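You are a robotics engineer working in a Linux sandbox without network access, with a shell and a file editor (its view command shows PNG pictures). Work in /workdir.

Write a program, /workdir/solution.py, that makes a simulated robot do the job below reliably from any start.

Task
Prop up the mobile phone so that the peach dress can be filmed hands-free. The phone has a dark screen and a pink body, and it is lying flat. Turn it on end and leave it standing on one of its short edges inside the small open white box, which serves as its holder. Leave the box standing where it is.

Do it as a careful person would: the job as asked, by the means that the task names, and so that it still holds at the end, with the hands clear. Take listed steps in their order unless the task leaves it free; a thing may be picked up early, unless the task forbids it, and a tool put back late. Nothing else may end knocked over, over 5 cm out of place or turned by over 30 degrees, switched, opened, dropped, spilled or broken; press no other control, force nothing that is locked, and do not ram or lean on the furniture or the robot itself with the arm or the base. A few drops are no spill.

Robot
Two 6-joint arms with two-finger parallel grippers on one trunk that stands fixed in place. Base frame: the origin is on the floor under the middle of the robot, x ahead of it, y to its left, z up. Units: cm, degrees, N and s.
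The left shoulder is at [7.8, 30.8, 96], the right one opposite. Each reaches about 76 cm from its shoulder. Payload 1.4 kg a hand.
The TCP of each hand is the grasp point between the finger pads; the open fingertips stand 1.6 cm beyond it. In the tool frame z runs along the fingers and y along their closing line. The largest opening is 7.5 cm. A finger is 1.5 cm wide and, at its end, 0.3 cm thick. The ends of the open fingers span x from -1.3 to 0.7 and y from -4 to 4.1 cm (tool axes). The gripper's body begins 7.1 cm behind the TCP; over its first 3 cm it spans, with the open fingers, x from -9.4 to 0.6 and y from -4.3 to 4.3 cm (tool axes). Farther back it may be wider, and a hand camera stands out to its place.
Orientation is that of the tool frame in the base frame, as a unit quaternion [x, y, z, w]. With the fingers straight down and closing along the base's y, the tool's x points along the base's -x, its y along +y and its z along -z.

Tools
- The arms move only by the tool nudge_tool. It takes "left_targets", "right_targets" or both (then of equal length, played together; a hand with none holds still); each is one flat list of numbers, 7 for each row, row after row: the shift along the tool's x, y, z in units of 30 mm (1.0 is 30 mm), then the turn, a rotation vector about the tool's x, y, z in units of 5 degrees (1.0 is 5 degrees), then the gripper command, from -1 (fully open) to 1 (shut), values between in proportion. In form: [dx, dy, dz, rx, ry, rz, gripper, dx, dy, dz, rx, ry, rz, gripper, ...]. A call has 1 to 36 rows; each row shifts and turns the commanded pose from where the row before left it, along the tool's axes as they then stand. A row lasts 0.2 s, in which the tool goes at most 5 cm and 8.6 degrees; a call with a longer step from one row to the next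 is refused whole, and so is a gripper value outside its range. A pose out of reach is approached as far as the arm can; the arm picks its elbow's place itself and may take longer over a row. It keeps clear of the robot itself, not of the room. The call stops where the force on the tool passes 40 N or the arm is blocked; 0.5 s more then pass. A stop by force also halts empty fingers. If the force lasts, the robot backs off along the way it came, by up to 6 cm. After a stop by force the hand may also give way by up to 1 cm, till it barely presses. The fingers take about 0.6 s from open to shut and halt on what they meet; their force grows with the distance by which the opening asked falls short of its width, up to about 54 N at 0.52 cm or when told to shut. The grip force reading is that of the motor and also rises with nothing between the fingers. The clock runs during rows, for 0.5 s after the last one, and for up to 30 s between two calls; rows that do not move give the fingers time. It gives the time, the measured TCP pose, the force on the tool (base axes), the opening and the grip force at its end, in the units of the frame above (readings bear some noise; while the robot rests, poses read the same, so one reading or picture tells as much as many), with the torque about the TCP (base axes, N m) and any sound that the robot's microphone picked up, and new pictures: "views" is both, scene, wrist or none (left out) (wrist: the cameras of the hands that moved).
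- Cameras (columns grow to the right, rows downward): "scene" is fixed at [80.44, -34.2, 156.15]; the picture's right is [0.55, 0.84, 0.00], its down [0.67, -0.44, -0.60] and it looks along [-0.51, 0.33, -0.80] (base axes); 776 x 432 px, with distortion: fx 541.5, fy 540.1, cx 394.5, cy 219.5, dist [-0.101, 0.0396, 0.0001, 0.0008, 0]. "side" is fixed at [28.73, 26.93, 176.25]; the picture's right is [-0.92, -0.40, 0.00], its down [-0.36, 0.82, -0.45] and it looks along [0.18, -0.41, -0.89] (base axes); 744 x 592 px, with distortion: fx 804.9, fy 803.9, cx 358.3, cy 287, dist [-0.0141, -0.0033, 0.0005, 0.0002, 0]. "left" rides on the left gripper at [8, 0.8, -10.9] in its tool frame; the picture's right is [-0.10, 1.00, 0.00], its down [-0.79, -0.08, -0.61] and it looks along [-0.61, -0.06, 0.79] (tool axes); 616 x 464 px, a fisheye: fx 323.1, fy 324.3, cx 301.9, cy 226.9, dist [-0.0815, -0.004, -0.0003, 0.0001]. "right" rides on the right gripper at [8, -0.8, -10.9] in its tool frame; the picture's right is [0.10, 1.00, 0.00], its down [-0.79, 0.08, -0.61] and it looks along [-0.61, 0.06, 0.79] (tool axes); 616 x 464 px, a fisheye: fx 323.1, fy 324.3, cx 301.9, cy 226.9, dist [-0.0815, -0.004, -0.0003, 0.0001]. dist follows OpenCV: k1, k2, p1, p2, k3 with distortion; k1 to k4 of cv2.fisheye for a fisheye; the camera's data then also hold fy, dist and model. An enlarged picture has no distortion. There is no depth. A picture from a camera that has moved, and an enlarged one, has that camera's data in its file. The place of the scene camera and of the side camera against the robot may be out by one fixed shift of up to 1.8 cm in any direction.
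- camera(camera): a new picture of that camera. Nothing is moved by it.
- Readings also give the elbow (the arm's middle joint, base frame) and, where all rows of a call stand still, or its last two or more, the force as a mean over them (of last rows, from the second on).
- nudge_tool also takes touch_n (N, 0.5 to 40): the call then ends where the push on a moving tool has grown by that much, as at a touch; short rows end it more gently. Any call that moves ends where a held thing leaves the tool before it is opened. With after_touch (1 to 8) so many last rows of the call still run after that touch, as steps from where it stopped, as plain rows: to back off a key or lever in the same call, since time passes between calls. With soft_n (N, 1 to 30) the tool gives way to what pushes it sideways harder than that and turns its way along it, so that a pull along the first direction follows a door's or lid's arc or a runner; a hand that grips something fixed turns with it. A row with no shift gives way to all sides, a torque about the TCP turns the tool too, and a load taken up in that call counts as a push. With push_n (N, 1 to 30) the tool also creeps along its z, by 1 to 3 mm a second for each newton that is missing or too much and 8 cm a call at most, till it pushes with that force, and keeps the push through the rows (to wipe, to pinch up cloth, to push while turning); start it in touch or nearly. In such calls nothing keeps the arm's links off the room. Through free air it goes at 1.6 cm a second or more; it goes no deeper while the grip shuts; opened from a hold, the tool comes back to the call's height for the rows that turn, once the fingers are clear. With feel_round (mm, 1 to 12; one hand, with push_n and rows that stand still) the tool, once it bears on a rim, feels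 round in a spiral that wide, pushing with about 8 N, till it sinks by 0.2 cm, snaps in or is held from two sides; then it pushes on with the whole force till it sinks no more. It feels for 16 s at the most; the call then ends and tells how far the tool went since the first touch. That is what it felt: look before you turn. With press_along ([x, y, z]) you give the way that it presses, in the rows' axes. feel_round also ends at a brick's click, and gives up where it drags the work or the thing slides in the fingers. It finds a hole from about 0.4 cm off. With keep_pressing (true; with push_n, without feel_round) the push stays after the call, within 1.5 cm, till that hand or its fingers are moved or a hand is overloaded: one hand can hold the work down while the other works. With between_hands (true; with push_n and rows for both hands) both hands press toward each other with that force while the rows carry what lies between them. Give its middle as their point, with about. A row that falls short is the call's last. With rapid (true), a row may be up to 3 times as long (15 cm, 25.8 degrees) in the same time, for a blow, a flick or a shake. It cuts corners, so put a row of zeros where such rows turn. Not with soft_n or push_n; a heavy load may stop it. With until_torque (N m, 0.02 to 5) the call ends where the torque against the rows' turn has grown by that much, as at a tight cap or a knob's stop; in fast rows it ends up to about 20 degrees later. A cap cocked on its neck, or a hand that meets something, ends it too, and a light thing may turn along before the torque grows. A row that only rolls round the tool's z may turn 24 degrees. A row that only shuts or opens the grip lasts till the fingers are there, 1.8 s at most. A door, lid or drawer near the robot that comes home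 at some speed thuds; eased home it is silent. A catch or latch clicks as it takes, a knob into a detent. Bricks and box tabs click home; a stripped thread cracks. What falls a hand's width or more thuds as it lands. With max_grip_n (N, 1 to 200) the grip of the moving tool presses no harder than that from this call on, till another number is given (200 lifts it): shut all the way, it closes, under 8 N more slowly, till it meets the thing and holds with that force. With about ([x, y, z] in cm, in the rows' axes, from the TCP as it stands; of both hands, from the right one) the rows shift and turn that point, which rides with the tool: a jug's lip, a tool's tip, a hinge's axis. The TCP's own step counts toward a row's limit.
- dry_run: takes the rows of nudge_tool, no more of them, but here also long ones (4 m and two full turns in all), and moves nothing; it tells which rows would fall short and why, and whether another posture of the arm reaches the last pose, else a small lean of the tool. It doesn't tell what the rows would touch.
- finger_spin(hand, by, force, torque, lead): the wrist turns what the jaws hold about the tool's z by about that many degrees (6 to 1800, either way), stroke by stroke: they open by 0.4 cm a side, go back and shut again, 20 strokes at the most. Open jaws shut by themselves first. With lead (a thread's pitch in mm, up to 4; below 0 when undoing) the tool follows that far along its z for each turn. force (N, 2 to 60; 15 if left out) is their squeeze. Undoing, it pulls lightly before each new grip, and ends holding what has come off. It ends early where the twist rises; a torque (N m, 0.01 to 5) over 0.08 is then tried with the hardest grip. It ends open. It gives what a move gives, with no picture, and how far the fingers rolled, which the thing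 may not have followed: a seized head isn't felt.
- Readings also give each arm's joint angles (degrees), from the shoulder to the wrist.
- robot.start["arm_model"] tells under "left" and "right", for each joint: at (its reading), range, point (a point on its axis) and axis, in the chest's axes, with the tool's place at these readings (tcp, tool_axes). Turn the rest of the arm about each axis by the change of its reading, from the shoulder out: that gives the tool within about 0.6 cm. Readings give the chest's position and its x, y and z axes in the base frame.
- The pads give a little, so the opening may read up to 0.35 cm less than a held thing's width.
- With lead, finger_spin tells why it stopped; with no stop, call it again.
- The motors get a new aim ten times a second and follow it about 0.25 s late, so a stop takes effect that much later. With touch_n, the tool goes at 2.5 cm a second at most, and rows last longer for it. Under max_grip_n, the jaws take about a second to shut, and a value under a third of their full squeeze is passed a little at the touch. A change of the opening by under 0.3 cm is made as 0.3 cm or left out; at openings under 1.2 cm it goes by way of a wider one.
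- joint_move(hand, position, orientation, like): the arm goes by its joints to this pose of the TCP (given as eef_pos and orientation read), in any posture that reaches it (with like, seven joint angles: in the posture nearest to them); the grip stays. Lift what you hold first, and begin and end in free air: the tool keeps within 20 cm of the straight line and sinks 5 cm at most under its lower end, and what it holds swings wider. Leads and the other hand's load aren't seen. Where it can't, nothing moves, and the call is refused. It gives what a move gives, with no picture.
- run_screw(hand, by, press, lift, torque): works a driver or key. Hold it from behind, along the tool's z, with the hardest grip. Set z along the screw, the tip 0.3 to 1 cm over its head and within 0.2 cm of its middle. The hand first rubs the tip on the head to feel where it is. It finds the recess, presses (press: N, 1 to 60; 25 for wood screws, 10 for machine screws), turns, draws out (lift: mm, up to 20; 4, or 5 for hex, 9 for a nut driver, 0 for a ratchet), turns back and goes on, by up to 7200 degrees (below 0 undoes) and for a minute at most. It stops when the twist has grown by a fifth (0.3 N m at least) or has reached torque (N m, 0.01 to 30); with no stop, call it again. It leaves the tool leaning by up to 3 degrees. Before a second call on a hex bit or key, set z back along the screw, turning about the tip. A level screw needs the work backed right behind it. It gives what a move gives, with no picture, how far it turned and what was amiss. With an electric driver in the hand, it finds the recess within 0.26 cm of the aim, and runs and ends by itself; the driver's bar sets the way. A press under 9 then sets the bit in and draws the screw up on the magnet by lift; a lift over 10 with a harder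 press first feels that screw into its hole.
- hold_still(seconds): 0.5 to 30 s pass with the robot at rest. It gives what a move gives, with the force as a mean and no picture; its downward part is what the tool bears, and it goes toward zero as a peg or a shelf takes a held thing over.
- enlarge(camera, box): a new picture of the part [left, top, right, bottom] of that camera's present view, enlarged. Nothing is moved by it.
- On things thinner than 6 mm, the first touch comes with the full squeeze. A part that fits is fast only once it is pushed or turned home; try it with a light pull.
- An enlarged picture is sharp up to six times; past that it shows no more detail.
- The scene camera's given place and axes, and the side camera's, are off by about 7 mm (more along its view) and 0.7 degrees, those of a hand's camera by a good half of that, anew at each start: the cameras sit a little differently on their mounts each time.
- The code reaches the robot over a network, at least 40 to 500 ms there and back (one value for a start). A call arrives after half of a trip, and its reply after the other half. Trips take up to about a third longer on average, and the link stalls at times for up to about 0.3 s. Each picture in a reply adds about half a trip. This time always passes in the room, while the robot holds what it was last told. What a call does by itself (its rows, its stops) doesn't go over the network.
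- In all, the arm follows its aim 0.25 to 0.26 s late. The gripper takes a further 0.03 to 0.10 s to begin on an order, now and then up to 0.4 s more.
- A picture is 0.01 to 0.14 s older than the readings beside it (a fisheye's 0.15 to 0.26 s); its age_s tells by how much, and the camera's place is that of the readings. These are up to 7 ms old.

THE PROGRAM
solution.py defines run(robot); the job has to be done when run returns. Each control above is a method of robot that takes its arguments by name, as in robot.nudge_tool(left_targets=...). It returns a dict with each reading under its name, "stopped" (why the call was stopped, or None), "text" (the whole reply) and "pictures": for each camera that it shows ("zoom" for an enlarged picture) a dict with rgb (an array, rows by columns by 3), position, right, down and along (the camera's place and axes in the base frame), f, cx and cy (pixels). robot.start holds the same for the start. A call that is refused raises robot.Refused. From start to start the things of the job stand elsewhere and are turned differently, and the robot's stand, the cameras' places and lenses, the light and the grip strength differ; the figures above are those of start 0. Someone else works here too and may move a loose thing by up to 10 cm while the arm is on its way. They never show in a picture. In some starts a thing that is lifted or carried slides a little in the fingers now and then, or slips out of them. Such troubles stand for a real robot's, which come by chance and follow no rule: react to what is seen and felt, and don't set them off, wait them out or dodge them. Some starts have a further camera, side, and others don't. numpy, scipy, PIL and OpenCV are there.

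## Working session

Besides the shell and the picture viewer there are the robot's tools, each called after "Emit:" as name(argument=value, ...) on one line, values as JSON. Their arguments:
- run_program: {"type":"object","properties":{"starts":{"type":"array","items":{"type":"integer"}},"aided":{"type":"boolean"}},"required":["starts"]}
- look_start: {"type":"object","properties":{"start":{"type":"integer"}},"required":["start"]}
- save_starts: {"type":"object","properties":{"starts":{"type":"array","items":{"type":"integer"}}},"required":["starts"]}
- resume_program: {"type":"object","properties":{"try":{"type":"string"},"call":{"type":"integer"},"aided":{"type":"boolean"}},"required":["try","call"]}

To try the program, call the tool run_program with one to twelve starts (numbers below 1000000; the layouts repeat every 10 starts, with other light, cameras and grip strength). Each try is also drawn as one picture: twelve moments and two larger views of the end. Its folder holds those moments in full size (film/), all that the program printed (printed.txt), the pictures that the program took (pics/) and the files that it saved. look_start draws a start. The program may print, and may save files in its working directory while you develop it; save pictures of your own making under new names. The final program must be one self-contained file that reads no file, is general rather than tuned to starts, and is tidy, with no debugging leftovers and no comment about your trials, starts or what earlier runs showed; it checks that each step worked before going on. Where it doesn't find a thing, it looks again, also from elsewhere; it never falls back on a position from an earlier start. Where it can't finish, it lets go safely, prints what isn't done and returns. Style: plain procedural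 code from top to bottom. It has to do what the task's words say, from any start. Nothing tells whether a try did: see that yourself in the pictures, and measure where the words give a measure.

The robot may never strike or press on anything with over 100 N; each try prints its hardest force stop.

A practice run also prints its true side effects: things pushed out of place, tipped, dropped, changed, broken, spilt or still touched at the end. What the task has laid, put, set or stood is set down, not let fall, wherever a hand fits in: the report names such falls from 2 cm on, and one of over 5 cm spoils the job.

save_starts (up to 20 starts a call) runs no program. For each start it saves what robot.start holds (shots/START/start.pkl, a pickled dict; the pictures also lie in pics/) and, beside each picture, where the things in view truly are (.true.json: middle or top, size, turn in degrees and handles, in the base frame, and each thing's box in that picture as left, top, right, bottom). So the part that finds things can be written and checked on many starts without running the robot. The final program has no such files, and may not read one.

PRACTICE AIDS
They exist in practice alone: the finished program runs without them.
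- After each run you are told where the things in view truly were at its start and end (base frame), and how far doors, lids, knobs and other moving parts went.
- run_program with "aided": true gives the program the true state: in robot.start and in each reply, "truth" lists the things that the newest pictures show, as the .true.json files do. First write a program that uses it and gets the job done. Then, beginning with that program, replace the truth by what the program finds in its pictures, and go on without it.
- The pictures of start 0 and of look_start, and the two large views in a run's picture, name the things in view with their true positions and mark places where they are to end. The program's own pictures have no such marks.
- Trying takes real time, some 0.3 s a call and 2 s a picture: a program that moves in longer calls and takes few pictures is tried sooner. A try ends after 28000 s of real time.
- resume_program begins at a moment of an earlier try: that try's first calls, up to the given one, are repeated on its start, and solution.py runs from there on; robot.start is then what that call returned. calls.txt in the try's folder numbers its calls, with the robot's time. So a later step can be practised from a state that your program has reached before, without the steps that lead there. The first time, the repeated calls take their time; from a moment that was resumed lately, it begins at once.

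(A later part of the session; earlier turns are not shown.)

View /workdir/m_scene0.png

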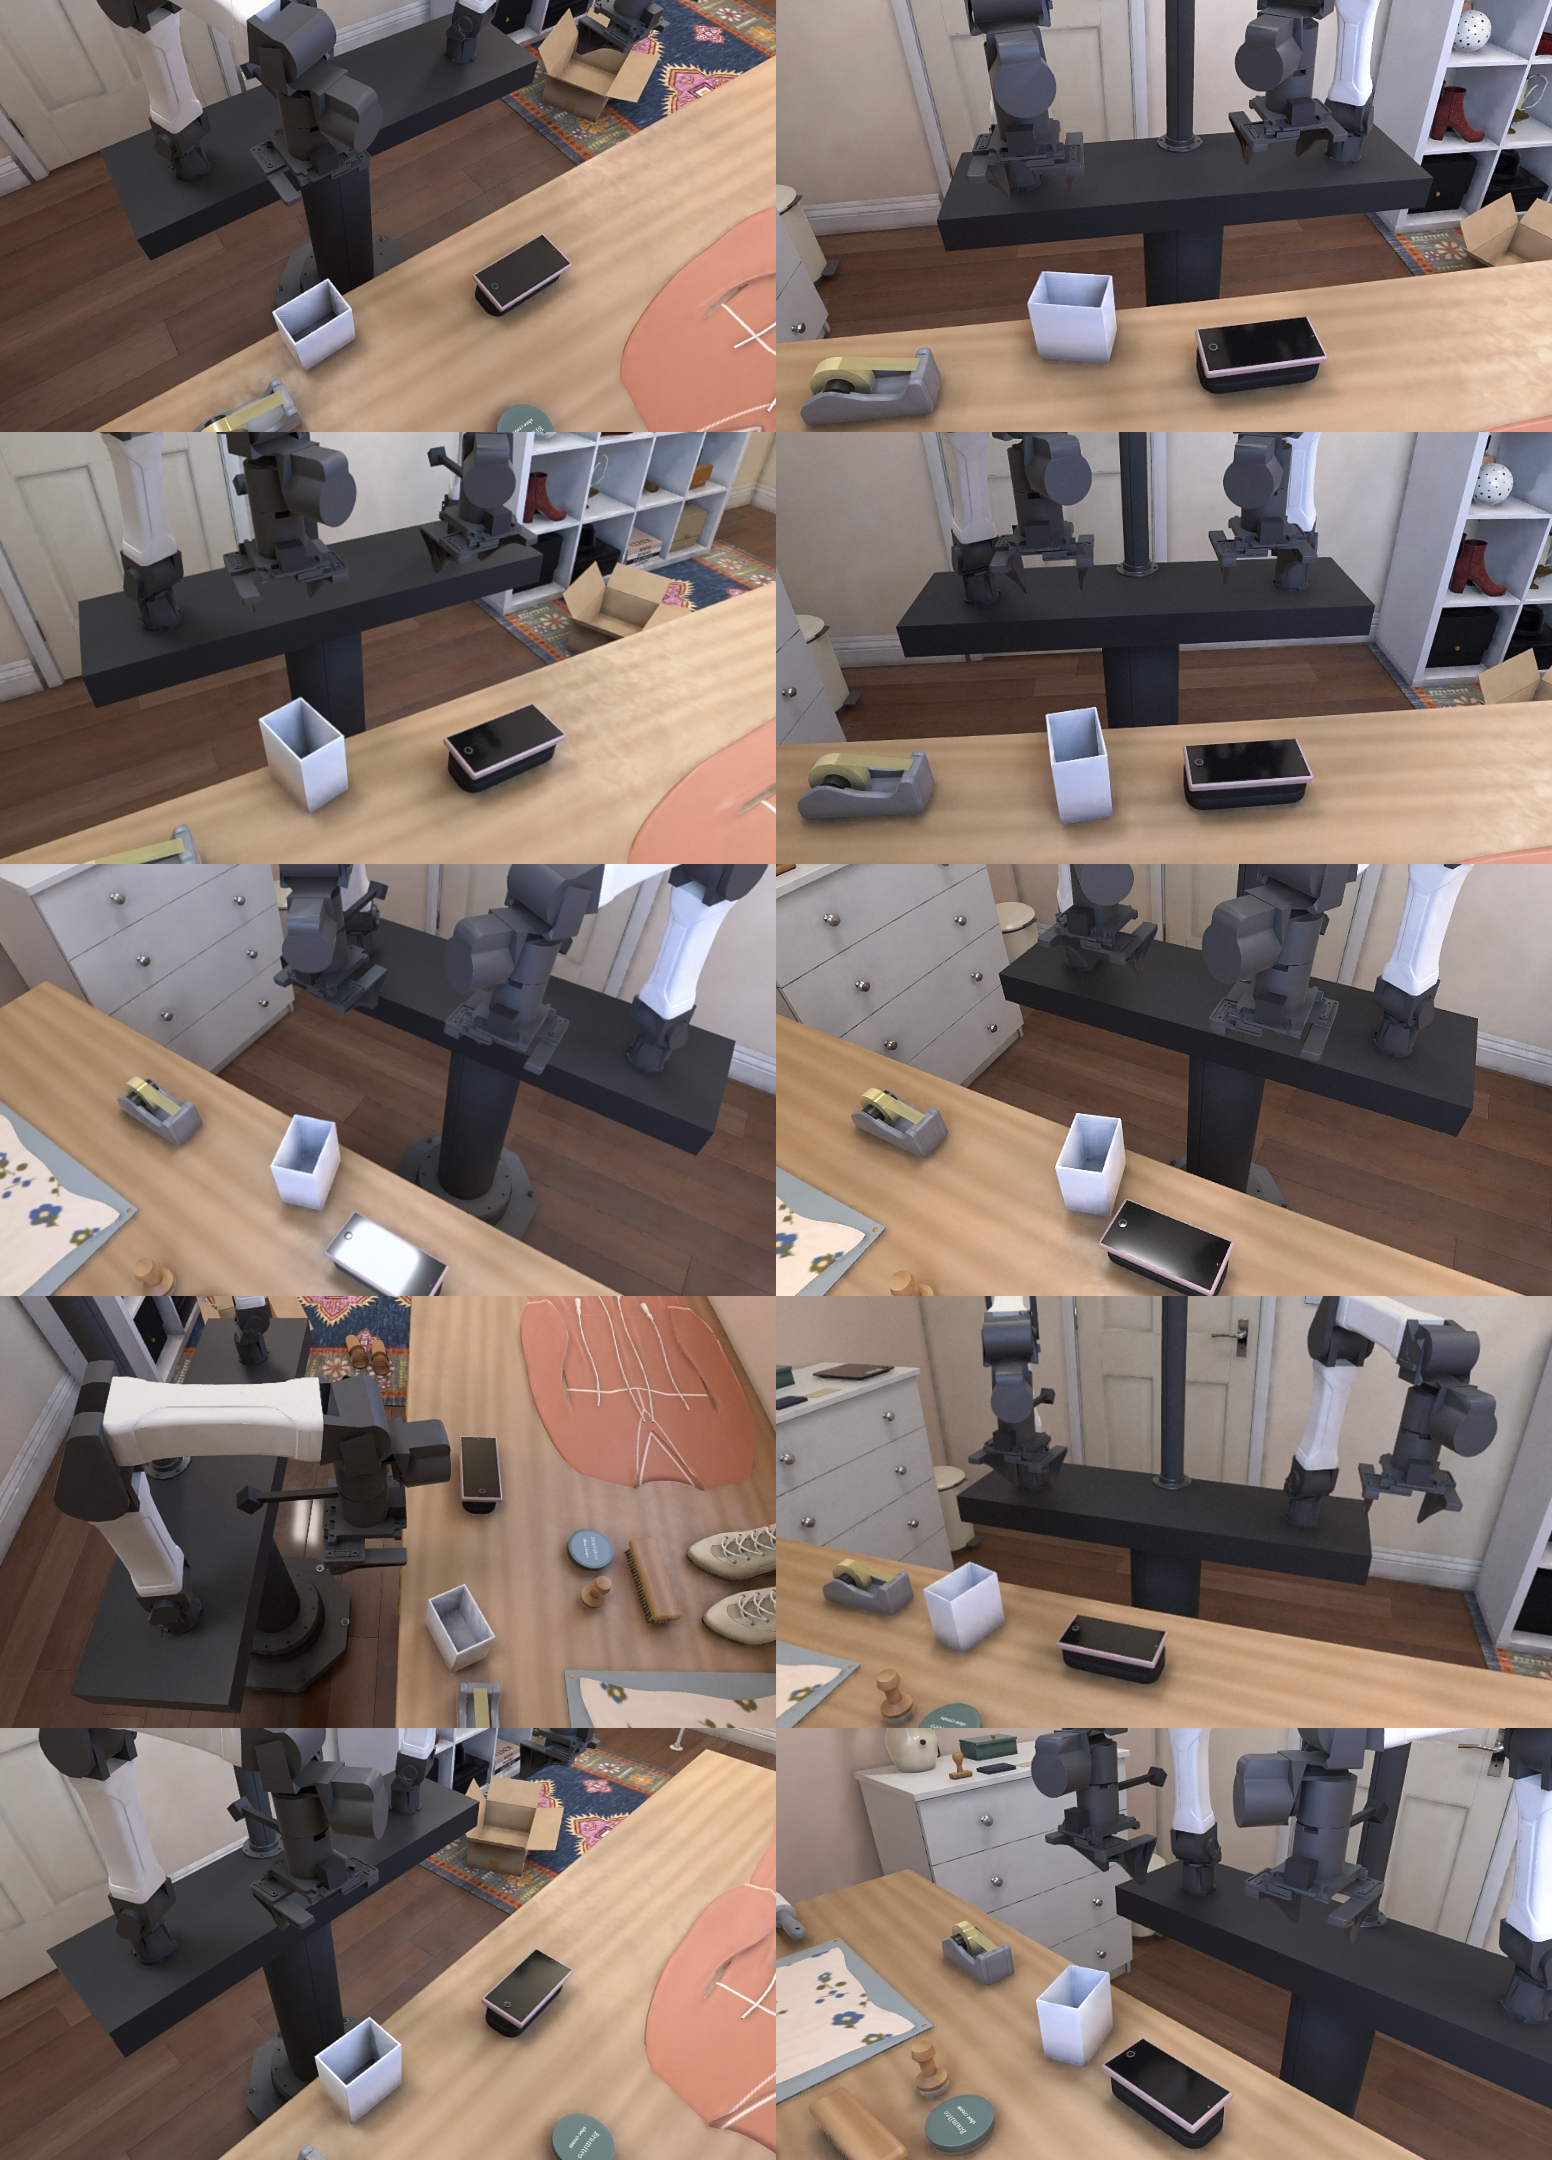

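View /workdir/m_side0.png

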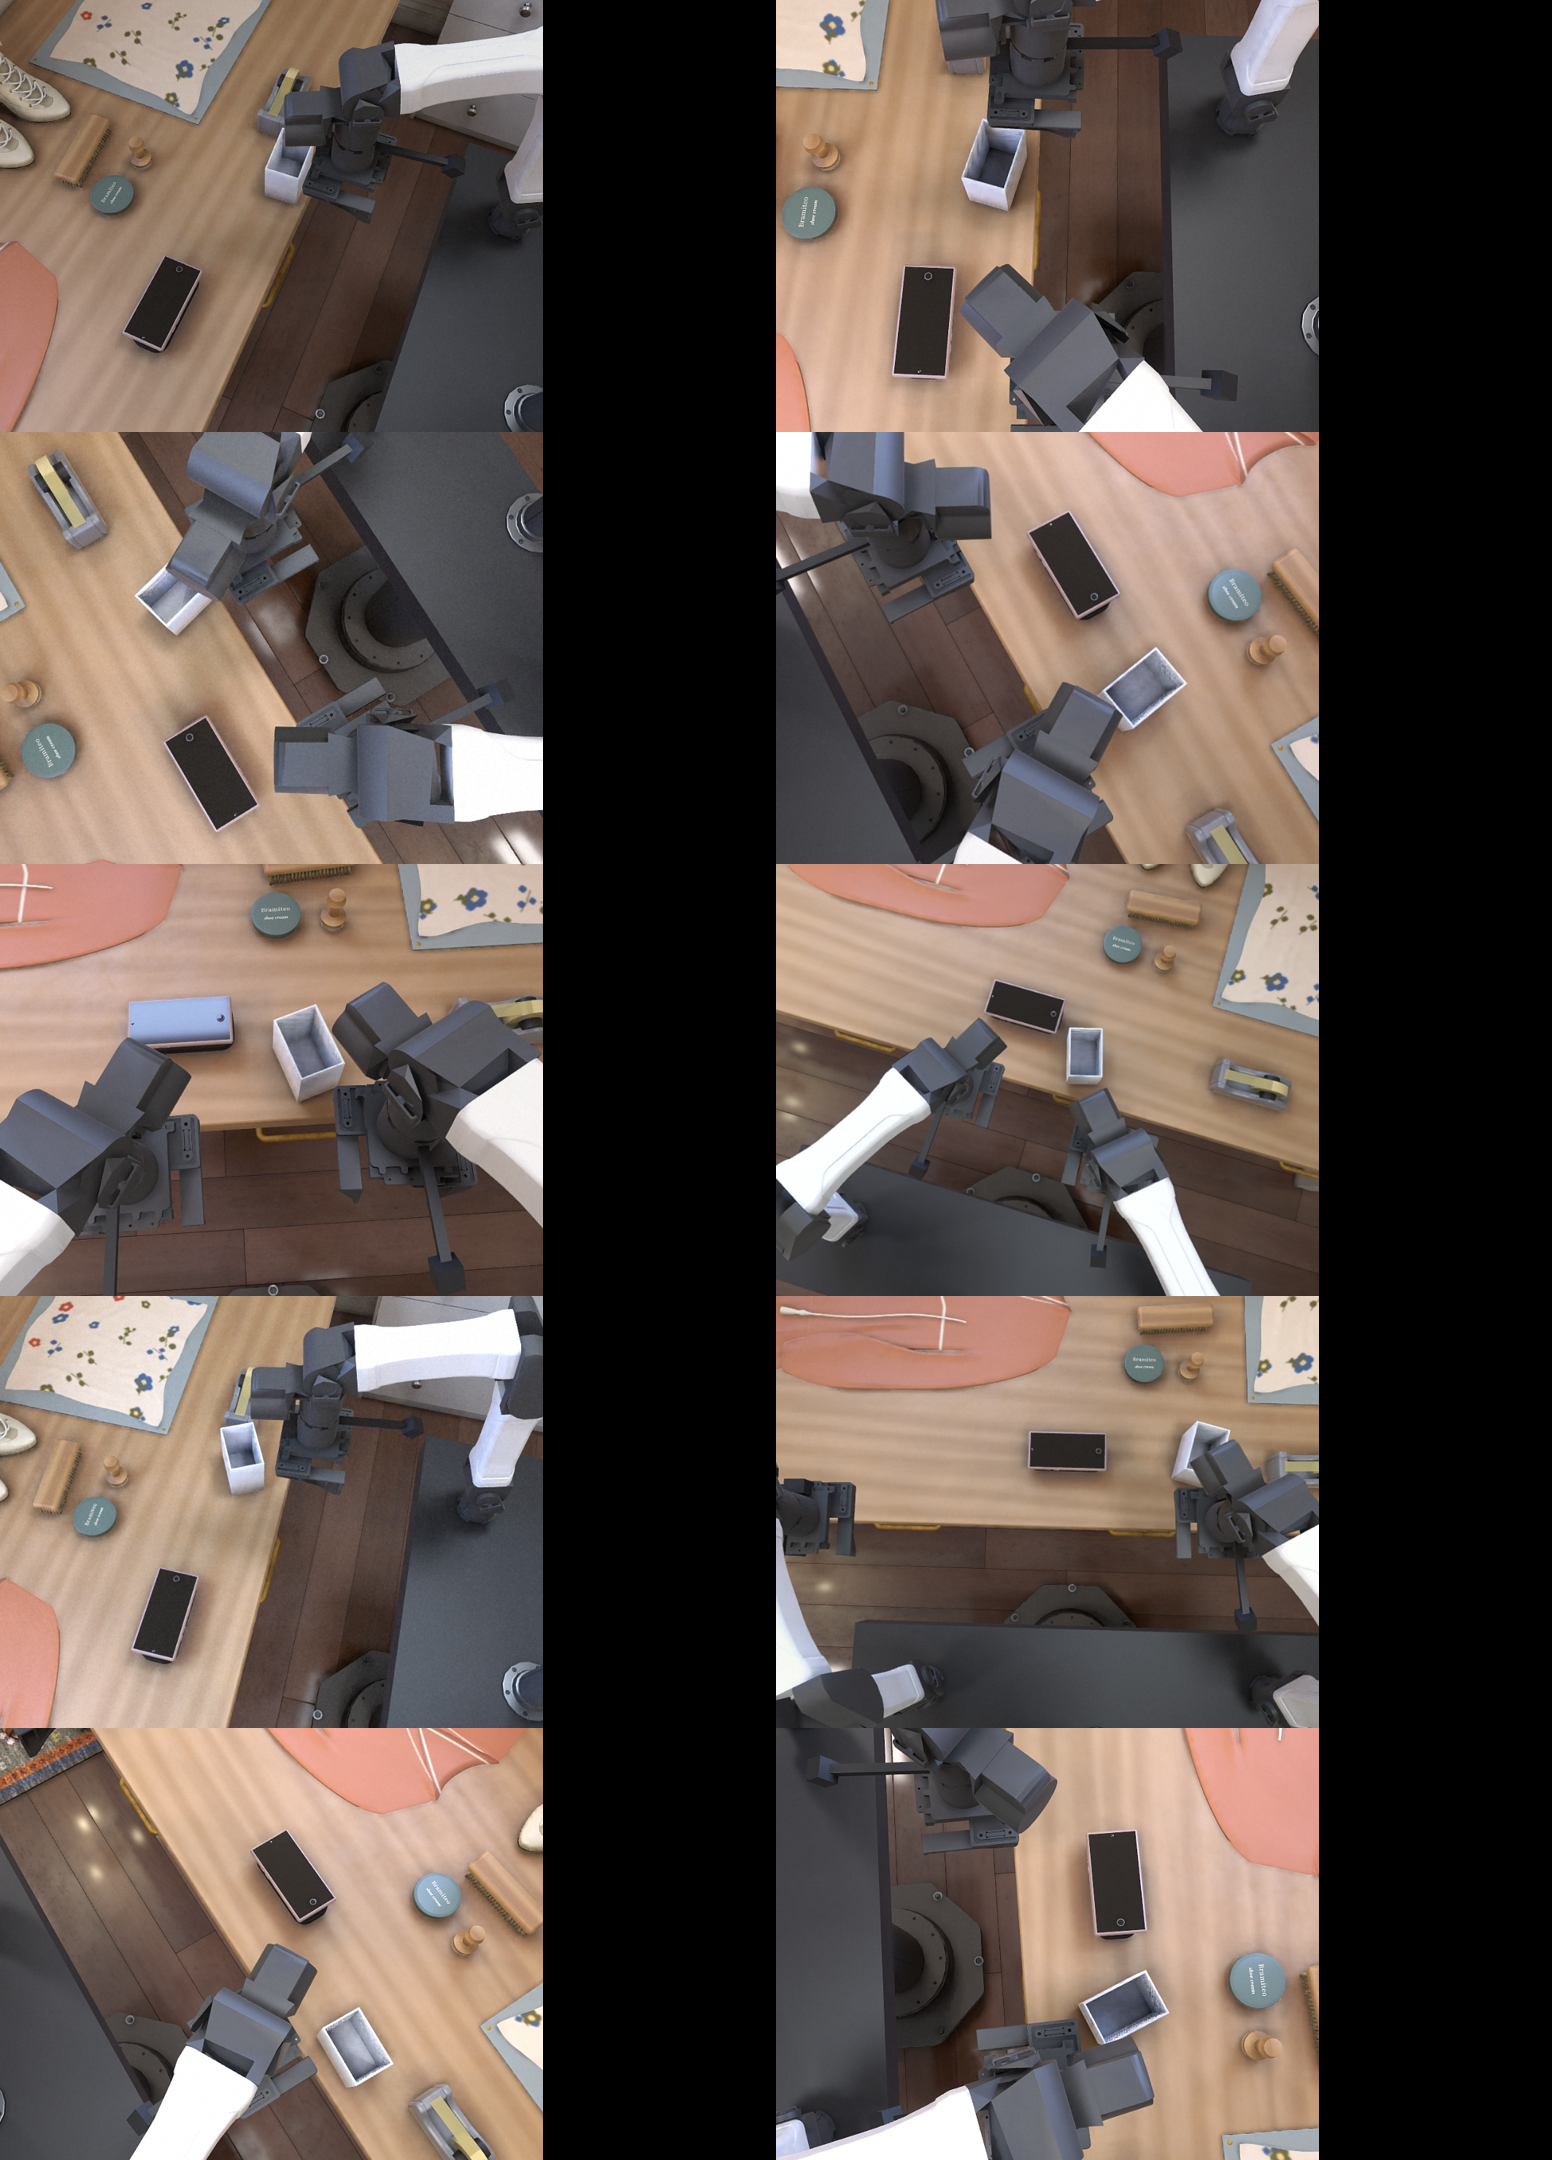

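```bash
cd /workdir; python3 -c "
from PIL import Image
W=Image.new('RGB',(1600,1200))
im=Image.open('shots/3/pics/000_scene.png').crop((390,285,570,400)).resize((800,511),Image.LANCZOS);W.paste(im,(0,0))
im=Image.open('shots/9/pics/000_scene.png').crop((300,300,480,430)).resize((800,578),Image.LANCZOS);W.paste(im,(800,0))
im=Image.open('shots/3/pics/000_scene.png').crop((170,0,560,200)).resize((1170,600),Image.LANCZOS);W.paste(im,(0,600))
W.save('v.png')"
```

```text
(no output)
```

View /workdir/v.png

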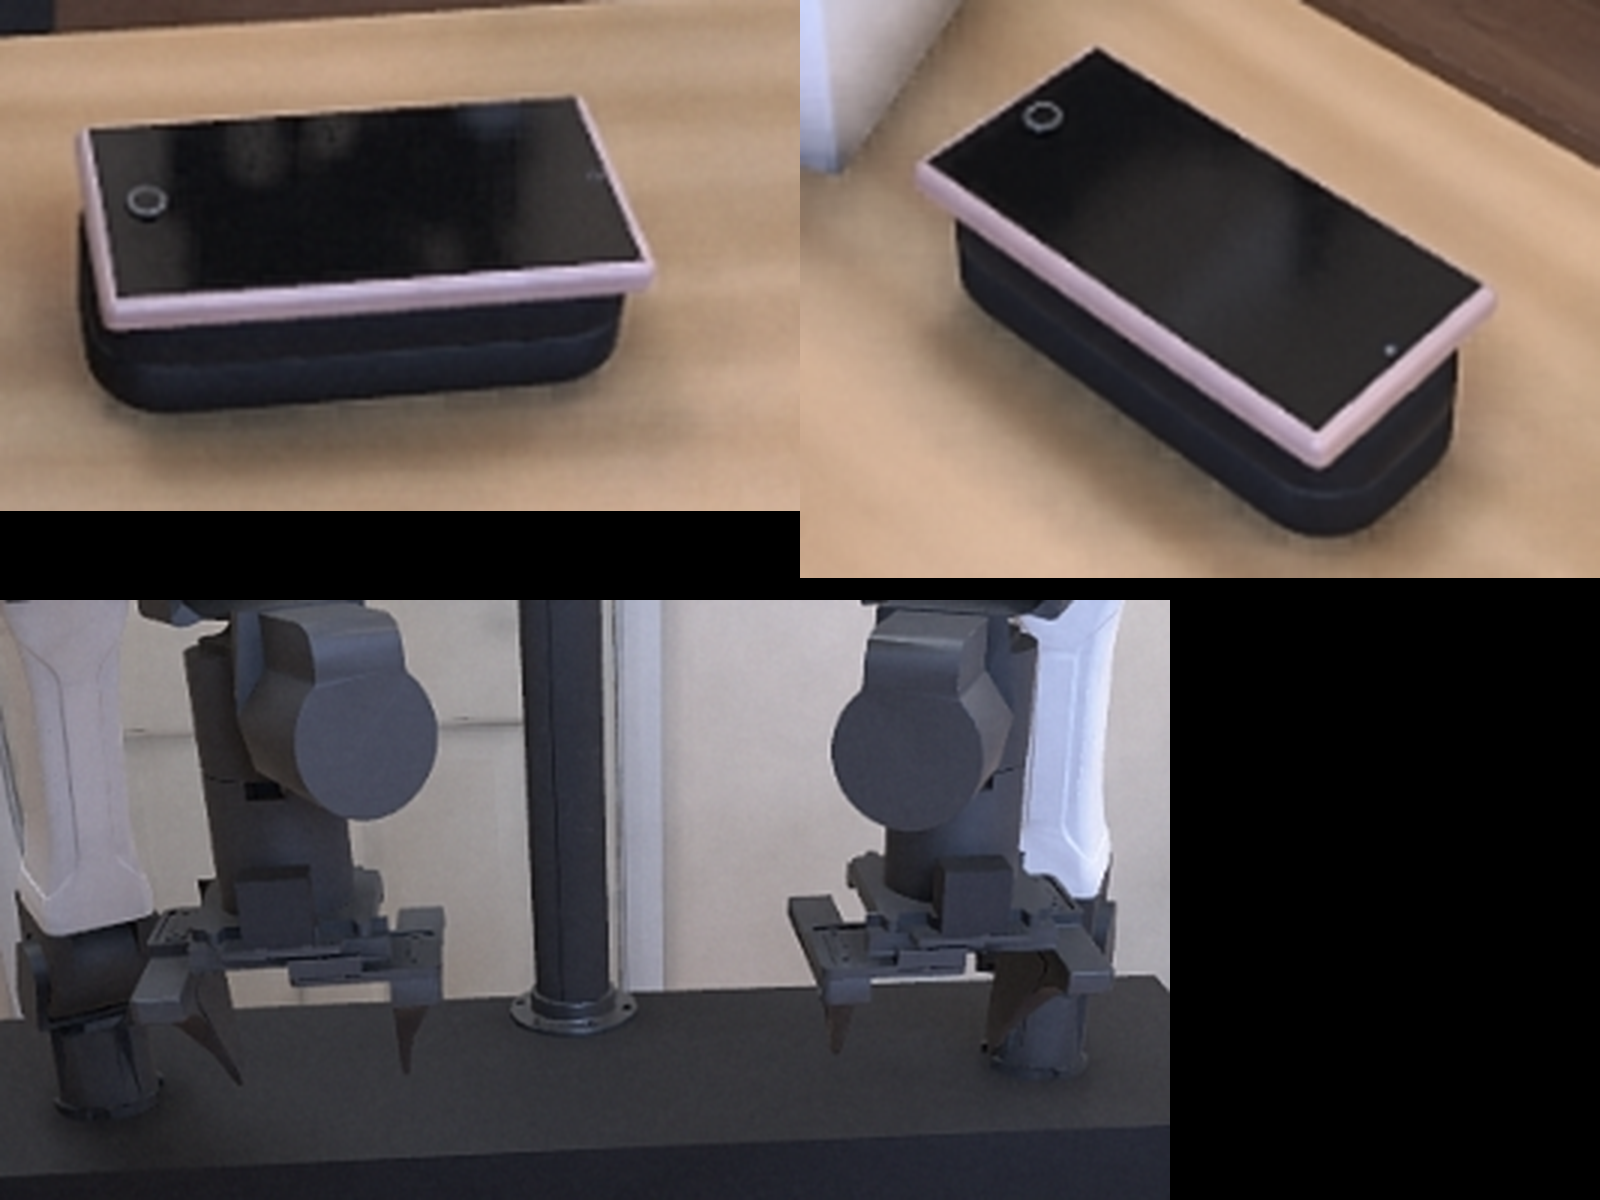

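```bash
mkdir -p /workdir/dev; cd /workdir/dev; cat > kin.py <<'E'
import numpy as np, pickle
from scipy.spatial.transform import Rotation as Rot
IDX=[0,1,3,4,5,6]
def rodr(a,t):
    K=np.array([[0,-a[2],a[1]],[a[2],0,-a[0]],[-a[1],a[0],0]])
    return np.eye(3)+np.sin(t)*K+(1-np.cos(t))*K@K
class Arm:
    def __init__(s,start,hand):
        m=start['arm_model'][hand]
        s.at=np.array(m['at'])[IDX]; s.rng=np.array(m['range'])[IDX]
        s.pt=np.array(m['point'])[IDX]+np.array(start['chest position']); s.ax=np.array(m['axis'])[IDX]
        s.ax/=np.linalg.norm(s.ax,axis=1)[:,None]
        s.tcp=np.array(m['tcp'])+np.array(start['chest position']); s.R=np.array(m['tool_axes']).T
    def fk(s,q,jac=False):
        R=np.eye(3);t=np.zeros(3);P=[];A=[]
        for i in range(6):
            P.append(R@s.pt[i]+t);A.append(R@s.ax[i])
            r=rodr(s.ax[i],np.radians(q[i]-s.at[i]))
            t=R@(s.pt[i]-r@s.pt[i])+t;R=R@r
        p=R@s.tcp+t
        if jac:
            P=np.array(P);A=np.array(A)
            return p,R@s.R,np.vstack([np.cross(A,p-P).T,A.T]),P
        return p,R@s.R
    def ik(s,p,R,q0=None,n=60):
        q=np.array(s.at if q0 is None else q0,float)
        for i in range(n):
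            pp,RR,J,_=s.fk(q,True)
            e=np.r_[p-pp,20*Rot.from_matrix(R@RR.T).as_rotvec()]
            if np.linalg.norm(e)<0.02:break
            J=J.copy();J[3:]*=20
            d=np.degrees(np.linalg.solve(J.T@J+1.0*np.eye(6),J.T@e))
            d*=min(1,20/np.abs(d).max())
            q=np.clip(q+d,s.rng[:,0],s.rng[:,1])
        return q,np.linalg.norm(e)
    def best(s,p,R):
        out=None
        for r in (0,-100,100):
            q0=s.at.copy();q0[5]=r;q0[1]=40;q0[2]=60;q0[3]=40
            q,e=s.ik(p,R,q0)
            if out is None or e<out[1]: out=(q,e)
            if e<0.05:break
        return out
E
cat > reach.py <<'E'
from kin import *
import json
st=pickle.load(open('../shots/0/start.pkl','rb'))
arms={h:Arm(st,h) for h in('left','right')}
for h in arms:
    a=arms[h]
    for q3 in (2,10,20,30,60,95):
        q=a.at.copy();q[2]=q3
        _,_,_,P=a.fk(q,True);print(h,q3,np.linalg.norm(P[3]-P[1]).round(1))
    break
def tool(up,n,th,flip):
    # up: toward phone top end, n: screen normal
    t=np.radians(th); z=-n*np.cos(t)-up*np.sin(t); x=(up*np.cos(t)-n*np.sin(t))*flip
    return np.c_[x,np.cross(z,x),z]
Z=np.array([0,0,1.])
ths=[-30,-15,0,15,30,45,60,75]
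print(ths)
for s in range(10):
    T=json.load(open(f'../shots/{s}/pics/000_scene.true.json'))['things']
    ph=[t for t in T if t['name']=='phone'][0];bx=[t for t in T if t['name']=='small gift box' and 'centre' in t][0]
    print('==',s,ph['centre'],bx['centre'],bx['yaw'])
    for h in arms:
      for flip in (1,-1):
        line=f'{h:5} flip{flip:2} '
        for e in (1,-1):
          line+=f' pick{e:+d} '
          for th in ths:
            up=np.array([0,e,0.]);q,err=arms[h].best(np.array(ph['centre'])+up*4.4,tool(up,Z,th,flip))
            line+=('%d'%min(9,q[2]//10) if err<0.1 else '.')
        for sg in (1,-1):
          line+=f' put{sg:+d} '
          for th in ths:
            n=sg*np.array([np.cos(np.radians(bx['yaw'])),np.sin(np.radians(bx['yaw'])),0])
            r=[arms[h].best(np.r_[bx['centre'][:2],z],tool(Z,n,th,flip)) for z in (92.1,103.5)]
            line+=('%d'%min(9,min(x[0][2] for x in r)//10) if max(x[1] for x in r)<0.1 else '.')
        print(line)
E
time python3 reach.py
```

```text
left 2 51.4
left 10 51.6
left 20 51.5
left 30 51.1
left 60 47.5
left 95 39.2
[-30, -15, 0, 15, 30, 45, 60, 75]
== 0 [54.0, 6.0, 84.6] [44.9, -25.6, 84.8] -177.0
left  flip 1  pick+1 ...35677 pick-1 53...... put+1 ........ put-1 ........
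left  flip-1  pick+1 ..456677 pick-1 2....... put+1 ........ put-1 ........
right flip 1  pick+1 ........ pick-1 .....468 put+1 ........ put-1 ........
right flip-1  pick+1 ........ pick-1 ...156.. put+1 ...99986 put-1 ........
== 1 [49.0, 1.0, 84.6] [40.9, -21.1, 84.8] 166.0
left  flip 1  pick+1 ..257899 pick-1 ........ put+1 ........ put-1 ........
left  flip-1  pick+1 ..67889. pick-1 4....... put+1 .886.... put-1 ........
right flip 1  pick+1 ........ pick-1 ...46899 put+1 ........ put-1 ........
right flip-1  pick+1 4....... pick-1 ..57889. put+1 ...99987 put-1 ........
== 2 [54.0, 6.0, 84.6] [44.9, -18.2, 84.8] -76.0
left  flip 1  pick+1 ...35677 pick-1 53...... put+1 ........ put-1 ........
left  flip-1  pick+1 ..456677 pick-1 2....... put+1 ........ put-1 .9974...
right flip 1  pick+1 ........ pick-1 .....468 put+1 ........ put-1 ........
right flip-1  pick+1 ........ pick-1 ...156.. put+1 ........ put-1 ........
== 3 [54.0, 11.0, 84.6] [52.6, -9.2, 84.8] -81.0
left  flip 1  pick+1 ..245666 pick-1 652..... put+1 ........ put-1 ........
left  flip-1  pick+1 .3566665 pick-1 4....... put+1 ........ put-1 .8863...
right flip 1  pick+1 ........ pick-1 .....257 put+1 ........ put-1 ........
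right flip-1  pick+1 ........ pick-1 ........ put+1 ........ put-1 ........
== 4 [59.0, 11.0, 84.6] [52.8, -6.4, 84.8] 109.0
left  flip 1  pick+1 .....132 pick-1 ........ put+1 ........ put-1 ........
left  flip-1  pick+1 ....220. pick-1 ........ put+1 ..985... put-1 ........
right flip 1  pick+1 ........ pick-1 .......4 put+1 ........ put-1 ........
right flip-1  pick+1 ........ pick-1 ........ put+1 ........ put-1 ........
== 5 [54.0, 11.0, 84.6] [47.6, -2.8, 84.8] 105.0
left  flip 1  pick+1 ..245666 pick-1 652..... put+1 ........ put-1 ........
left  flip-1  pick+1 .3566665 pick-1 4....... put+1 ..9975.. put-1 ........
right flip 1  pick+1 ........ pick-1 .....257 put+1 ........ put-1 ...54...
right flip-1  pick+1 ........ pick-1 ........ put+1 ........ put-1 ........
== 6 [54.0, 1.0, 84.6] [49.1, -30.4, 84.8] 26.0
left  flip 1  pick+1 ....4578 pick-1 4....... put+1 ........ put-1 ........
left  flip-1  pick+1 ...4667. pick-1 ........ put+1 ........ put-1 ........
right flip 1  pick+1 ........ pick-1 ....3578 put+1 ........ put-1 ........
right flip-1  pick+1 ........ pick-1 ...4567. put+1 ........ put-1 ..99996.
== 7 [49.0, 6.0, 84.6] [48.8, -18.8, 84.8] 75.0
left  flip 1  pick+1 ..567899 pick-1 76...... put+1 ........ put-1 ........
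left  flip-1  pick+1 .5778899 pick-1 64...... put+1 .44..... put-1 ........
right flip 1  pick+1 ........ pick-1 ....5789 put+1 ........ put-1 ...99875
right flip-1  pick+1 ........ pick-1 ....7... put+1 ........ put-1 ..99764.
== 8 [54.0, 6.0, 84.6] [46.2, -22.1, 84.8] -3.0
left  flip 1  pick+1 ...35677 pick-1 53...... put+1 ........ put-1 ........
left  flip-1  pick+1 ..456677 pick-1 2....... put+1 ........ put-1 155.....
right flip 1  pick+1 ........ pick-1 .....468 put+1 ........ put-1 ........
right flip-1  pick+1 ........ pick-1 ...156.. put+1 ........ put-1 ...99975
== 9 [49.0, 1.0, 84.6] [48.0, -16.5, 84.8] 113.0
left  flip 1  pick+1 ..257899 pick-1 ........ put+1 ........ put-1 ........
left  flip-1  pick+1 ..67889. pick-1 4....... put+1 .9975... put-1 ........
right flip 1  pick+1 ........ pick-1 ...46899 put+1 ........ put-1 ........
right flip-1  pick+1 4....... pick-1 ..57889. put+1 ........ put-1 ........
real	0m53.339s
user	0m53.393s
sys	0m0.052s
```

```bash
cd /workdir; cat > solution.py <<'E'
import numpy as np, pickle, os, sys, time
from scipy.spatial.transform import Rotation as Rot
def tool(up,n,th,flip):
    t=np.radians(th); z=-n*np.cos(t)-up*np.sin(t); x=(up*np.cos(t)-n*np.sin(t))*flip
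    return np.c_[x,np.cross(z,x),z]
def run(robot):
    print(os.getcwd(), os.listdir('.'), os.path.exists('/workdir/dev/kin.py'), sys.version)
    print([m for m in dir(robot) if not m.startswith('_')])
    log=[]
    h='left'
    r=robot.start
    cp=np.array(r[h+'_eef_pos']);cR=Rot.from_quat(r[h+'_orientation']).as_matrix()
    def show(r,tag):
        p=np.array(r[h+'_eef_pos']);R=Rot.from_quat(r[h+'_orientation']).as_matrix()
        print(tag,r['clock'],'p-cmd',(p-cp).round(2),'rot',np.degrees(Rot.from_matrix(R@cR.T).as_rotvec()).round(2),r[h+'_joint angles'],r[h+'_wrist_force'],r['stopped'])
        log.append((tag,cp.copy(),cR.copy(),r))
    def go(p,R,g=-1,step=2.5,**k):
        nonlocal cp,cR
        rv=Rot.from_matrix(cR.T@R).as_rotvec()
        n=int(max(1,np.ceil(np.linalg.norm(p-cp)/step),np.ceil(np.degrees(np.linalg.norm(rv))/6)))
        rows=[];Ri=cR
        for i in range(n):
            rows+=list(Ri.T@(p-cp)/n/3)+list(np.degrees(rv)/n/5)+[g]
            Ri=Ri@Rot.from_rotvec(rv/n).as_matrix()
        r=robot.nudge_tool(**{h+'_targets':[float(x) for x in rows]},**k)
        cp,cR=np.array(p,float),R
        return r
    Z=np.array([0,0,1.]);up=np.array([0,1.,0])
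    show(go(cp,cR),'null')
    R=tool(up,Z,30,1)
    r=go(np.array([54,9,95.]),R,views='both');show(r,'B30');print(r['text'])
    for i in range(3): show(go(cp,cR),'null')
    show(go(np.array([54,9,89.]),R,views='both'),'B30low')
    z=robot.enlarge(camera='left',box=[150,100,450,330]);print(z['text'],{k:v for k,v in z['pictures']['zoom'].items() if k!='rgb'},z['pictures']['zoom']['rgb'].shape);log.append(('z',cp,cR,z))
    for d in [0.1]*6+[-0.1]*10+[0.1]*4:
        show(go(cp+[d,0,0],R),'dx%.1f'%d)
    show(go(np.array([54,9,95.]),R),'up')
    print(robot.dry_run(left_targets=[0,0,0,0,0,30,-1])['text'])
    R=tool(up,Z,25,-1)
    r=robot.joint_move(hand=h,position=[54,9,95.],orientation=Rot.from_matrix(R).as_quat().tolist());cp,cR=np.array([54,9,95.]),R
    show(r,'jm');print(r['text'])
    show(go(cp,cR,views='both'),'A25')
    show(go(np.array([54,9,89.]),R,views='both'),'A25low')
    z=robot.enlarge(camera='scene',box=[450,180,610,330]);print(z['text'],{k:v for k,v in z['pictures']['zoom'].items() if k!='rgb'},z['pictures']['zoom']['rgb'].shape);log.append(('z',cp,cR,z))
    pickle.dump(log,open('log.pkl','wb'))
E
```

```text
(no output)
```

Emit:
run_program(starts=[0], aided=true)

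```text
start 0: the program ran to its end; ended at 33 s after 33 calls; force stops 0; side effects: none; picture: runs/002_start0/film.png
truly, at the start (base frame, cm): phone middle [54.0, 6.0, 84.6], turned -90.0 degrees; small gift box top [44.9, -25.6, 80.3], turned -177.0 degrees; small gift box middle [44.9, -25.6, 84.8], turned -177.0 degrees; record key middle [54.0, 0.2, 85.2], slid to -0.0 (shut 0.0, open 0.2); tape dispenser middle [52.0, -41.0, 83.6], turned -90.0 degrees; glasses case lid middle [54.0, 6.0, 83.5], turned to -0.0 degrees (shut 0.0, open 105.0); glasses case middle [54.0, 6.0, 81.0], turned -90.0 degrees
truly, at the end (base frame, cm): phone middle [54.0, 6.0, 84.6], turned -90.0 degrees; glasses case lid middle [54.0, 6.0, 83.5], turned to -0.0 degrees (shut 0.0, open 105.0); glasses case middle [54.0, 6.0, 81.0], turned -90.0 degrees; record key middle [54.0, 0.2, 85.2], slid to -0.0 (shut 0.0, open 0.2); small gift box middle [44.9, -25.6, 84.8], turned -177.0 degrees; polish lid middle [73.0, -9.0, 81.5], turned -90.0 degrees; polish tin middle [73.0, -9.0, 80.8], turned -90.0 degrees; third bench drawer middle [60.8, -11.3, 67.3], slid to -0.0 (shut 0.0, open 34.0); polish dauber middle [72.0, -18.0, 83.7], turned -90.0 degrees; second bench drawer middle [60.8, 39.2, 67.3], slid to 0.0 (shut 0.0, open 34.0); tape dispenser middle [52.0, -41.0, 83.6], turned -90.0 degrees; shoe brush middle [82.5, -15.0, 82.0], turned -85.0 degrees
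truly, parts that move: record key slides from 0 (shut) to 2 (open) mm: -0 at the start, -0 to -0 on the way, -0 at the end; glasses case lid turns from 0 (shut) to 105 (open) degrees: -0 at the start, -0 to -0 on the way, -0 at the end; third bench drawer slides from 0 (shut) to 340 (open) mm: -0 at the start, -0 to -0 on the way, -0 at the end; second bench drawer slides from 0 (shut) to 340 (open) mm: 0 at the start, 0 to 0 on the way, 0 at the end
 [1.42 1.15 2.71] [18.4, 52.7, 0.0, 50.2, 67.0, 63.0, -66.2] [5.0, -0.9, 0.9] None
dx-0.1 22.2 p-cmd [-0.9   1.3  -0.57] rot [1.42 1.15 2.71] [18.3, 52.5, 0.0, 50.4, 67.0, 63.0, -66.2] [8.0, -2.2, 1.4] None
dx-0.1 23.0 p-cmd [-0.87  1.3  -0.63] rot [1.26 1.15 2.71] [18.4, 52.0, 0.0, 51.4, 66.3, 63.0, -66.2] [9.8, -2.1, 1.1] None
dx0.1 23.9 p-cmd [-1.02  1.32 -0.61] rot [1.26 1.15 2.71] [18.4, 51.9, 0.0, 51.6, 66.3, 63.0, -66.2] [4.9, -0.6, -0.3] None
dx0.1 24.7 p-cmd [-1.12  1.33 -0.54] rot [1.34 1.07 2.73] [18.4, 51.9, 0.0, 51.5, 66.4, 63.0, -66.2] [-2.4, 1.0, -1.9] None
dx0.1 25.6 p-cmd [-0.91  1.23 -0.13] rot [1.08 0.5  2.8 ] [18.4, 51.9, 0.0, 50.6, 66.5, 63.0, -66.2] [-3.1, 1.1, -1.2] None
dx0.1 26.4 p-cmd [-0.9   1.21  0.2 ] rot [0.93 0.14 2.73] [18.3, 51.9, 0.0, 49.9, 66.9, 63.0, -66.2] [-6.9, 1.1, -1.5] None
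up 27.7 p-cmd [-0.68  1.08  0.24] rot [ 0.67 -0.62  2.68] [18.4, 58.4, 0.0, 23.8, 85.8, 63.0, -66.2] [-8.5, 4.0, -2.5] None
left hand would fall short: row 1 (row 1: joint 6 at its end (1 is at the shoulder); short by 0.1 cm and 99.0 degrees; no clear posture reaches the last pose from here)
jm 29.8 p-cmd [-0.26 -0.24 -0.64] rot [-0.08  1.12 -0.58] [12.0, 55.5, 0.0, 39.2, 81.1, 65.2, 102.6] [-6.3, 0.1, -3.1] None
clock: 29.8
left_eef_pos: [53.74, 8.76, 94.36]
left_orientation: [-0.688, 0.692, -0.146, -0.161]
left_wrist_force: [-6.3, 0.1, -3.1]
left_wrist_torque: [-0.04, -0.04, -0.02]
left_opening: 7.49
left_gripper_force: 0.1
left_joint angles: [12.0, 55.5, 0.0, 39.2, 81.1, 65.2, 102.6]
left_elbow: [29.19, 25.08, 111.01]
right_eef_pos: [28.6, -17.25, 99.48]
right_orientation: [0.002, 1.0, 0.005, 0.002]
right_wrist_force: [-0.1, 0.7, 0.0]
right_wrist_torque: [-0.03, 0.04, 0.0]
right_opening: 7.49
right_gripper_force: 0.1
right_joint angles: [25.0, 5.4, 0.0, 95.6, 78.6, 89.6, 25.2]
right_elbow: [10.09, -28.08, 122.3]
chest position: [0.01, -0.0, 96.0]
chest axes: [[1.0, 0.0, 0.0], [0.0, 1.0, 0.0], [0.0, 0.0, 1.0]]
A25 30.6 p-cmd [-0.25 -0.24 -0.62] rot [-0.08  1.12 -0.58] [12.0, 55.5, 0.0, 39.2, 81.1, 65.2, 102.6] [0.2, -0.1, -1.7] None
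A25low 32.0 p-cmd [-0.21 -0.2  -0.68] rot [-0.08  0.96 -0.54] [11.9, 54.5, 0.0, 54.9, 66.2, 65.2, 102.6] [9.1, -2.5, 1.0] None
2.85 times; it has an f, cx and cy of its own {'position': array([ 80.44, -34.2 , 156.15]), 'right': array([0.5457, 0.838 , 0.    ]), 'down': array([ 0.6681, -0.4351, -0.6036]), 'along': array([-0.5058,  0.3294, -0.7973]), 'f': 1542.2, 'cx': -3.7, 'cy': 114.5, 'age_s': 0.127} (436, 776, 3)
```

```bash
cd /workdir; ls -R runs/002_start0; grep -v '^\(left_\|right_\|chest\|clock\)' runs/002_start0/printed.txt | head -42; head -5 runs/002_start0/calls.txt
```

```text
runs/002_start0:
calls.txt
film
film.png
log.pkl
pics
printed.txt
solution.py

runs/002_start0/film:
00_0s.png
01_5s.png
02_9s.png
03_9s.png
04_14s.png
05_20s.png
06_25s.png
07_30s.png
08_31s.png
09_31s.png
10_32s.png
11_33s.png

runs/002_start0/pics:
000_left.json
000_left.png
000_right.json
000_right.png
000_scene.json
000_scene.png
000_side.json
000_side.png
002_left.json
002_left.png
002_scene.json
002_scene.png
006_left.json
006_left.png
006_scene.json
006_scene.png
007_zoom.json
007_zoom.png
035_left.json
035_left.png
035_scene.json
035_scene.png
036_left.json
036_left.png
036_scene.json
036_scene.png
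037_zoom.json
037_zoom.png
/workdir/runs/002_start0 ['.link', 'solution.py', 'printed.txt', 'pics'] True 3.13.15 (main, Aug  5 2026, 12:25:43) [GCC 15.3.0]
['Refused', 'start']
null 0.8 p-cmd [0. 0. 0.] rot [0. 0. 0.] [-23.4, 6.0, 0.0, 95.2, 78.4, 89.8, -23.4] [-0.4, -0.1, 0.9] None
B30 4.9 p-cmd [-0.5   1.09  0.03] rot [ 0.59 -0.62  3.02] [18.3, 59.0, 0.0, 23.1, 85.8, 63.1, -65.8] [-7.1, 3.1, -2.5] None
left hand out of reach, approached as far as the arm can: row 17 (row 17: joint 4 at its end (1 is at the shoulder); short by 1.3 cm and 3.0 degrees)
left joints allow a turn about the tool's z of: [50.0, 0.0]
null 5.9 p-cmd [-0.43  1.07  0.15] rot [ 0.51 -0.85  3.08] [18.3, 58.9, 0.0, 22.9, 85.7, 63.1, -65.8] [-5.8, 2.5, -1.6] None
null 6.8 p-cmd [-0.43  1.07  0.15] rot [ 0.51 -0.85  3.08] [18.3, 59.0, 0.0, 22.9, 85.7, 63.1, -65.8] [-6.0, 2.8, -2.6] None
null 7.7 p-cmd [-0.42  1.06  0.16] rot [ 0.51 -0.85  3.08] [18.3, 59.0, 0.0, 22.9, 85.7, 63.1, -65.8] [-6.3, 2.3, -2.6] None
B30low 8.9 p-cmd [-0.96  1.25 -0.43] rot [1.26 1.19 2.87] [18.3, 53.2, 0.0, 48.9, 67.7, 63.0, -66.0] [0.7, 0.3, -0.3] None
1.72 times; it has an f, cx and cy of its own {'position': array([53.35, 22.67, 94.36]), 'right': array([ 0.9991, -0.0342,  0.0266]), 'down': array([-0.038 , -0.3984,  0.9164]), 'along': array([-0.0209, -0.9166, -0.3993]), 'f': 555.3, 'cx': 312.6, 'cy': 335.2, 'age_s': 0.195} (616, 616, 3)
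dx0.1 10.2 p-cmd [-1.05  1.28 -0.43] rot [1.24 1.21 2.95] [18.3, 53.2, 0.0, 48.9, 67.7, 63.0, -66.0] [5.7, -0.8, 0.0] None
dx0.1 11.1 p-cmd [-1.15  1.28 -0.44] rot [1.24 1.21 2.95] [18.3, 53.2, 0.0, 48.9, 67.7, 63.0, -66.0] [-2.1, 0.5, -1.7] None
dx0.1 11.9 p-cmd [-1.    1.24 -0.02] rot [1.   0.46 2.98] [18.2, 53.2, 0.0, 48.0, 67.9, 63.0, -66.1] [-3.6, 2.8, -2.0] None
dx0.1 12.8 p-cmd [-0.96  1.2   0.26] rot [1.   0.26 2.87] [18.2, 53.2, 0.0, 47.5, 68.1, 63.0, -66.1] [-6.1, 1.0, -1.5] None
dx0.1 13.6 p-cmd [-0.95  1.28  0.33] rot [0.93 0.07 3.08] [18.1, 53.3, 0.0, 47.1, 68.3, 63.0, -66.1] [-14.6, 3.9, -2.9] None
dx0.1 14.5 p-cmd [-0.91  1.14  0.42] rot [ 0.83 -0.07  2.87] [18.2, 53.9, 0.0, 45.7, 68.9, 63.0, -66.2] [-13.5, 4.1, -3.0] None
dx-0.1 15.3 p-cmd [-0.82  1.15  0.37] rot [ 0.83 -0.07  2.87] [18.2, 53.9, 0.0, 45.9, 68.8, 63.0, -66.2] [1.0, -0.9, 0.6] None
dx-0.1 16.2 p-cmd [-0.73  1.14  0.36] rot [ 0.83 -0.07  2.87] [18.2, 53.9, 0.0, 45.9, 68.8, 63.0, -66.2] [0.9, -0.4, 0.2] None
dx-0.1 17.0 p-cmd [-0.9   1.26 -0.14] rot [1.18 0.6  2.86] [18.2, 53.9, 0.0, 47.0, 68.5, 63.0, -66.2] [2.3, -0.4, 0.2] None
dx-0.1 17.9 p-cmd [-0.96  1.23 -0.48] rot [1.26 0.99 2.75] [18.3, 53.9, 0.0, 47.8, 68.1, 63.0, -66.2] [6.1, -0.6, 0.6] None
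dx-0.1 18.8 p-cmd [-0.97  1.24 -0.58] rot [1.34 1.07 2.73] [18.3, 53.5, 0.0, 48.6, 67.6, 63.0, -66.2] [14.5, -3.2, 1.9] None
dx-0.1 19.6 p-cmd [-0.94  1.28 -0.59] rot [1.32 1.09 2.81] [18.3, 53.3, 0.0, 49.1, 67.5, 63.0, -66.2] [1.5, 0.1, 0.0] None
dx-0.1 20.5 p-cmd [-0.89  1.25 -0.55] rot [1.32 1.09 2.81] [18.3, 53.1, 0.0, 49.3, 67.4, 63.0, -66.2] [8.2, -1.7, 0.7] None
dx-0.1 21.3 p-cmd [-0.95  1.26 -0.6 ] rot [1.42 1.15 2.71] [18.4, 52.7, 0.0, 50.2, 67.0, 63.0, -66.2] [5.0, -0.9, 0.9] None
dx-0.1 22.2 p-cmd [-0.9   1.3  -0.57] rot [1.42 1.15 2.71] [18.3, 52.5, 0.0, 50.4, 67.0, 63.0, -66.2] [8.0, -2.2, 1.4] None
dx-0.1 23.0 p-cmd [-0.87  1.3  -0.63] rot [1.26 1.15 2.71] [18.4, 52.0, 0.0, 51.4, 66.3, 63.0, -66.2] [9.8, -2.1, 1.1] None
dx0.1 23.9 p-cmd [-1.02  1.32 -0.61] rot [1.26 1.15 2.71] [18.4, 51.9, 0.0, 51.6, 66.3, 63.0, -66.2] [4.9, -0.6, -0.3] None
dx0.1 24.7 p-cmd [-1.12  1.33 -0.54] rot [1.34 1.07 2.73] [18.4, 51.9, 0.0, 51.5, 66.4, 63.0, -66.2] [-2.4, 1.0, -1.9] None
dx0.1 25.6 p-cmd [-0.91  1.23 -0.13] rot [1.08 0.5  2.8 ] [18.4, 51.9, 0.0, 50.6, 66.5, 63.0, -66.2] [-3.1, 1.1, -1.2] None
dx0.1 26.4 p-cmd [-0.9   1.21  0.2 ] rot [0.93 0.14 2.73] [18.3, 51.9, 0.0, 49.9, 66.9, 63.0, -66.2] [-6.9, 1.1, -1.5] None
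up 27.7 p-cmd [-0.68  1.08  0.24] rot [ 0.67 -0.62  2.68] [18.4, 58.4, 0.0, 23.8, 85.8, 63.0, -66.2] [-8.5, 4.0, -2.5] None
left hand would fall short: row 1 (row 1: joint 6 at its end (1 is at the shoulder); short by 0.1 cm and 99.0 degrees; no clear posture reaches the last pose from here)
jm 29.8 p-cmd [-0.26 -0.24 -0.64] rot [-0.08  1.12 -0.58] [12.0, 55.5, 0.0, 39.2, 81.1, 65.2, 102.6] [-6.3, 0.1, -3.1] None
A25 30.6 p-cmd [-0.25 -0.24 -0.62] rot [-0.08  1.12 -0.58] [12.0, 55.5, 0.0, 39.2, 81.1, 65.2, 102.6] [0.2, -0.1, -1.7] None
A25low 32.0 p-cmd [-0.21 -0.2  -0.68] rot [-0.08  0.96 -0.54] [11.9, 54.5, 0.0, 54.9, 66.2, 65.2, 102.6] [9.1, -2.5, 1.0] None
2.85 times; it has an f, cx and cy of its own {'position': array([ 80.44, -34.2 , 156.15]), 'right': array([0.5457, 0.838 , 0.    ]), 'down': array([ 0.6681, -0.4351, -0.6036]), 'along': array([-0.5058,  0.3294, -0.7973]), 'f': 1542.2, 'cx': -3.7, 'cy': 114.5, 'age_s': 0.127} (436, 776, 3)
1 0.8 s nudge_tool
2 4.9 s nudge_tool
3 5.9 s nudge_tool
4 6.8 s nudge_tool
5 7.7 s nudge_tool
```

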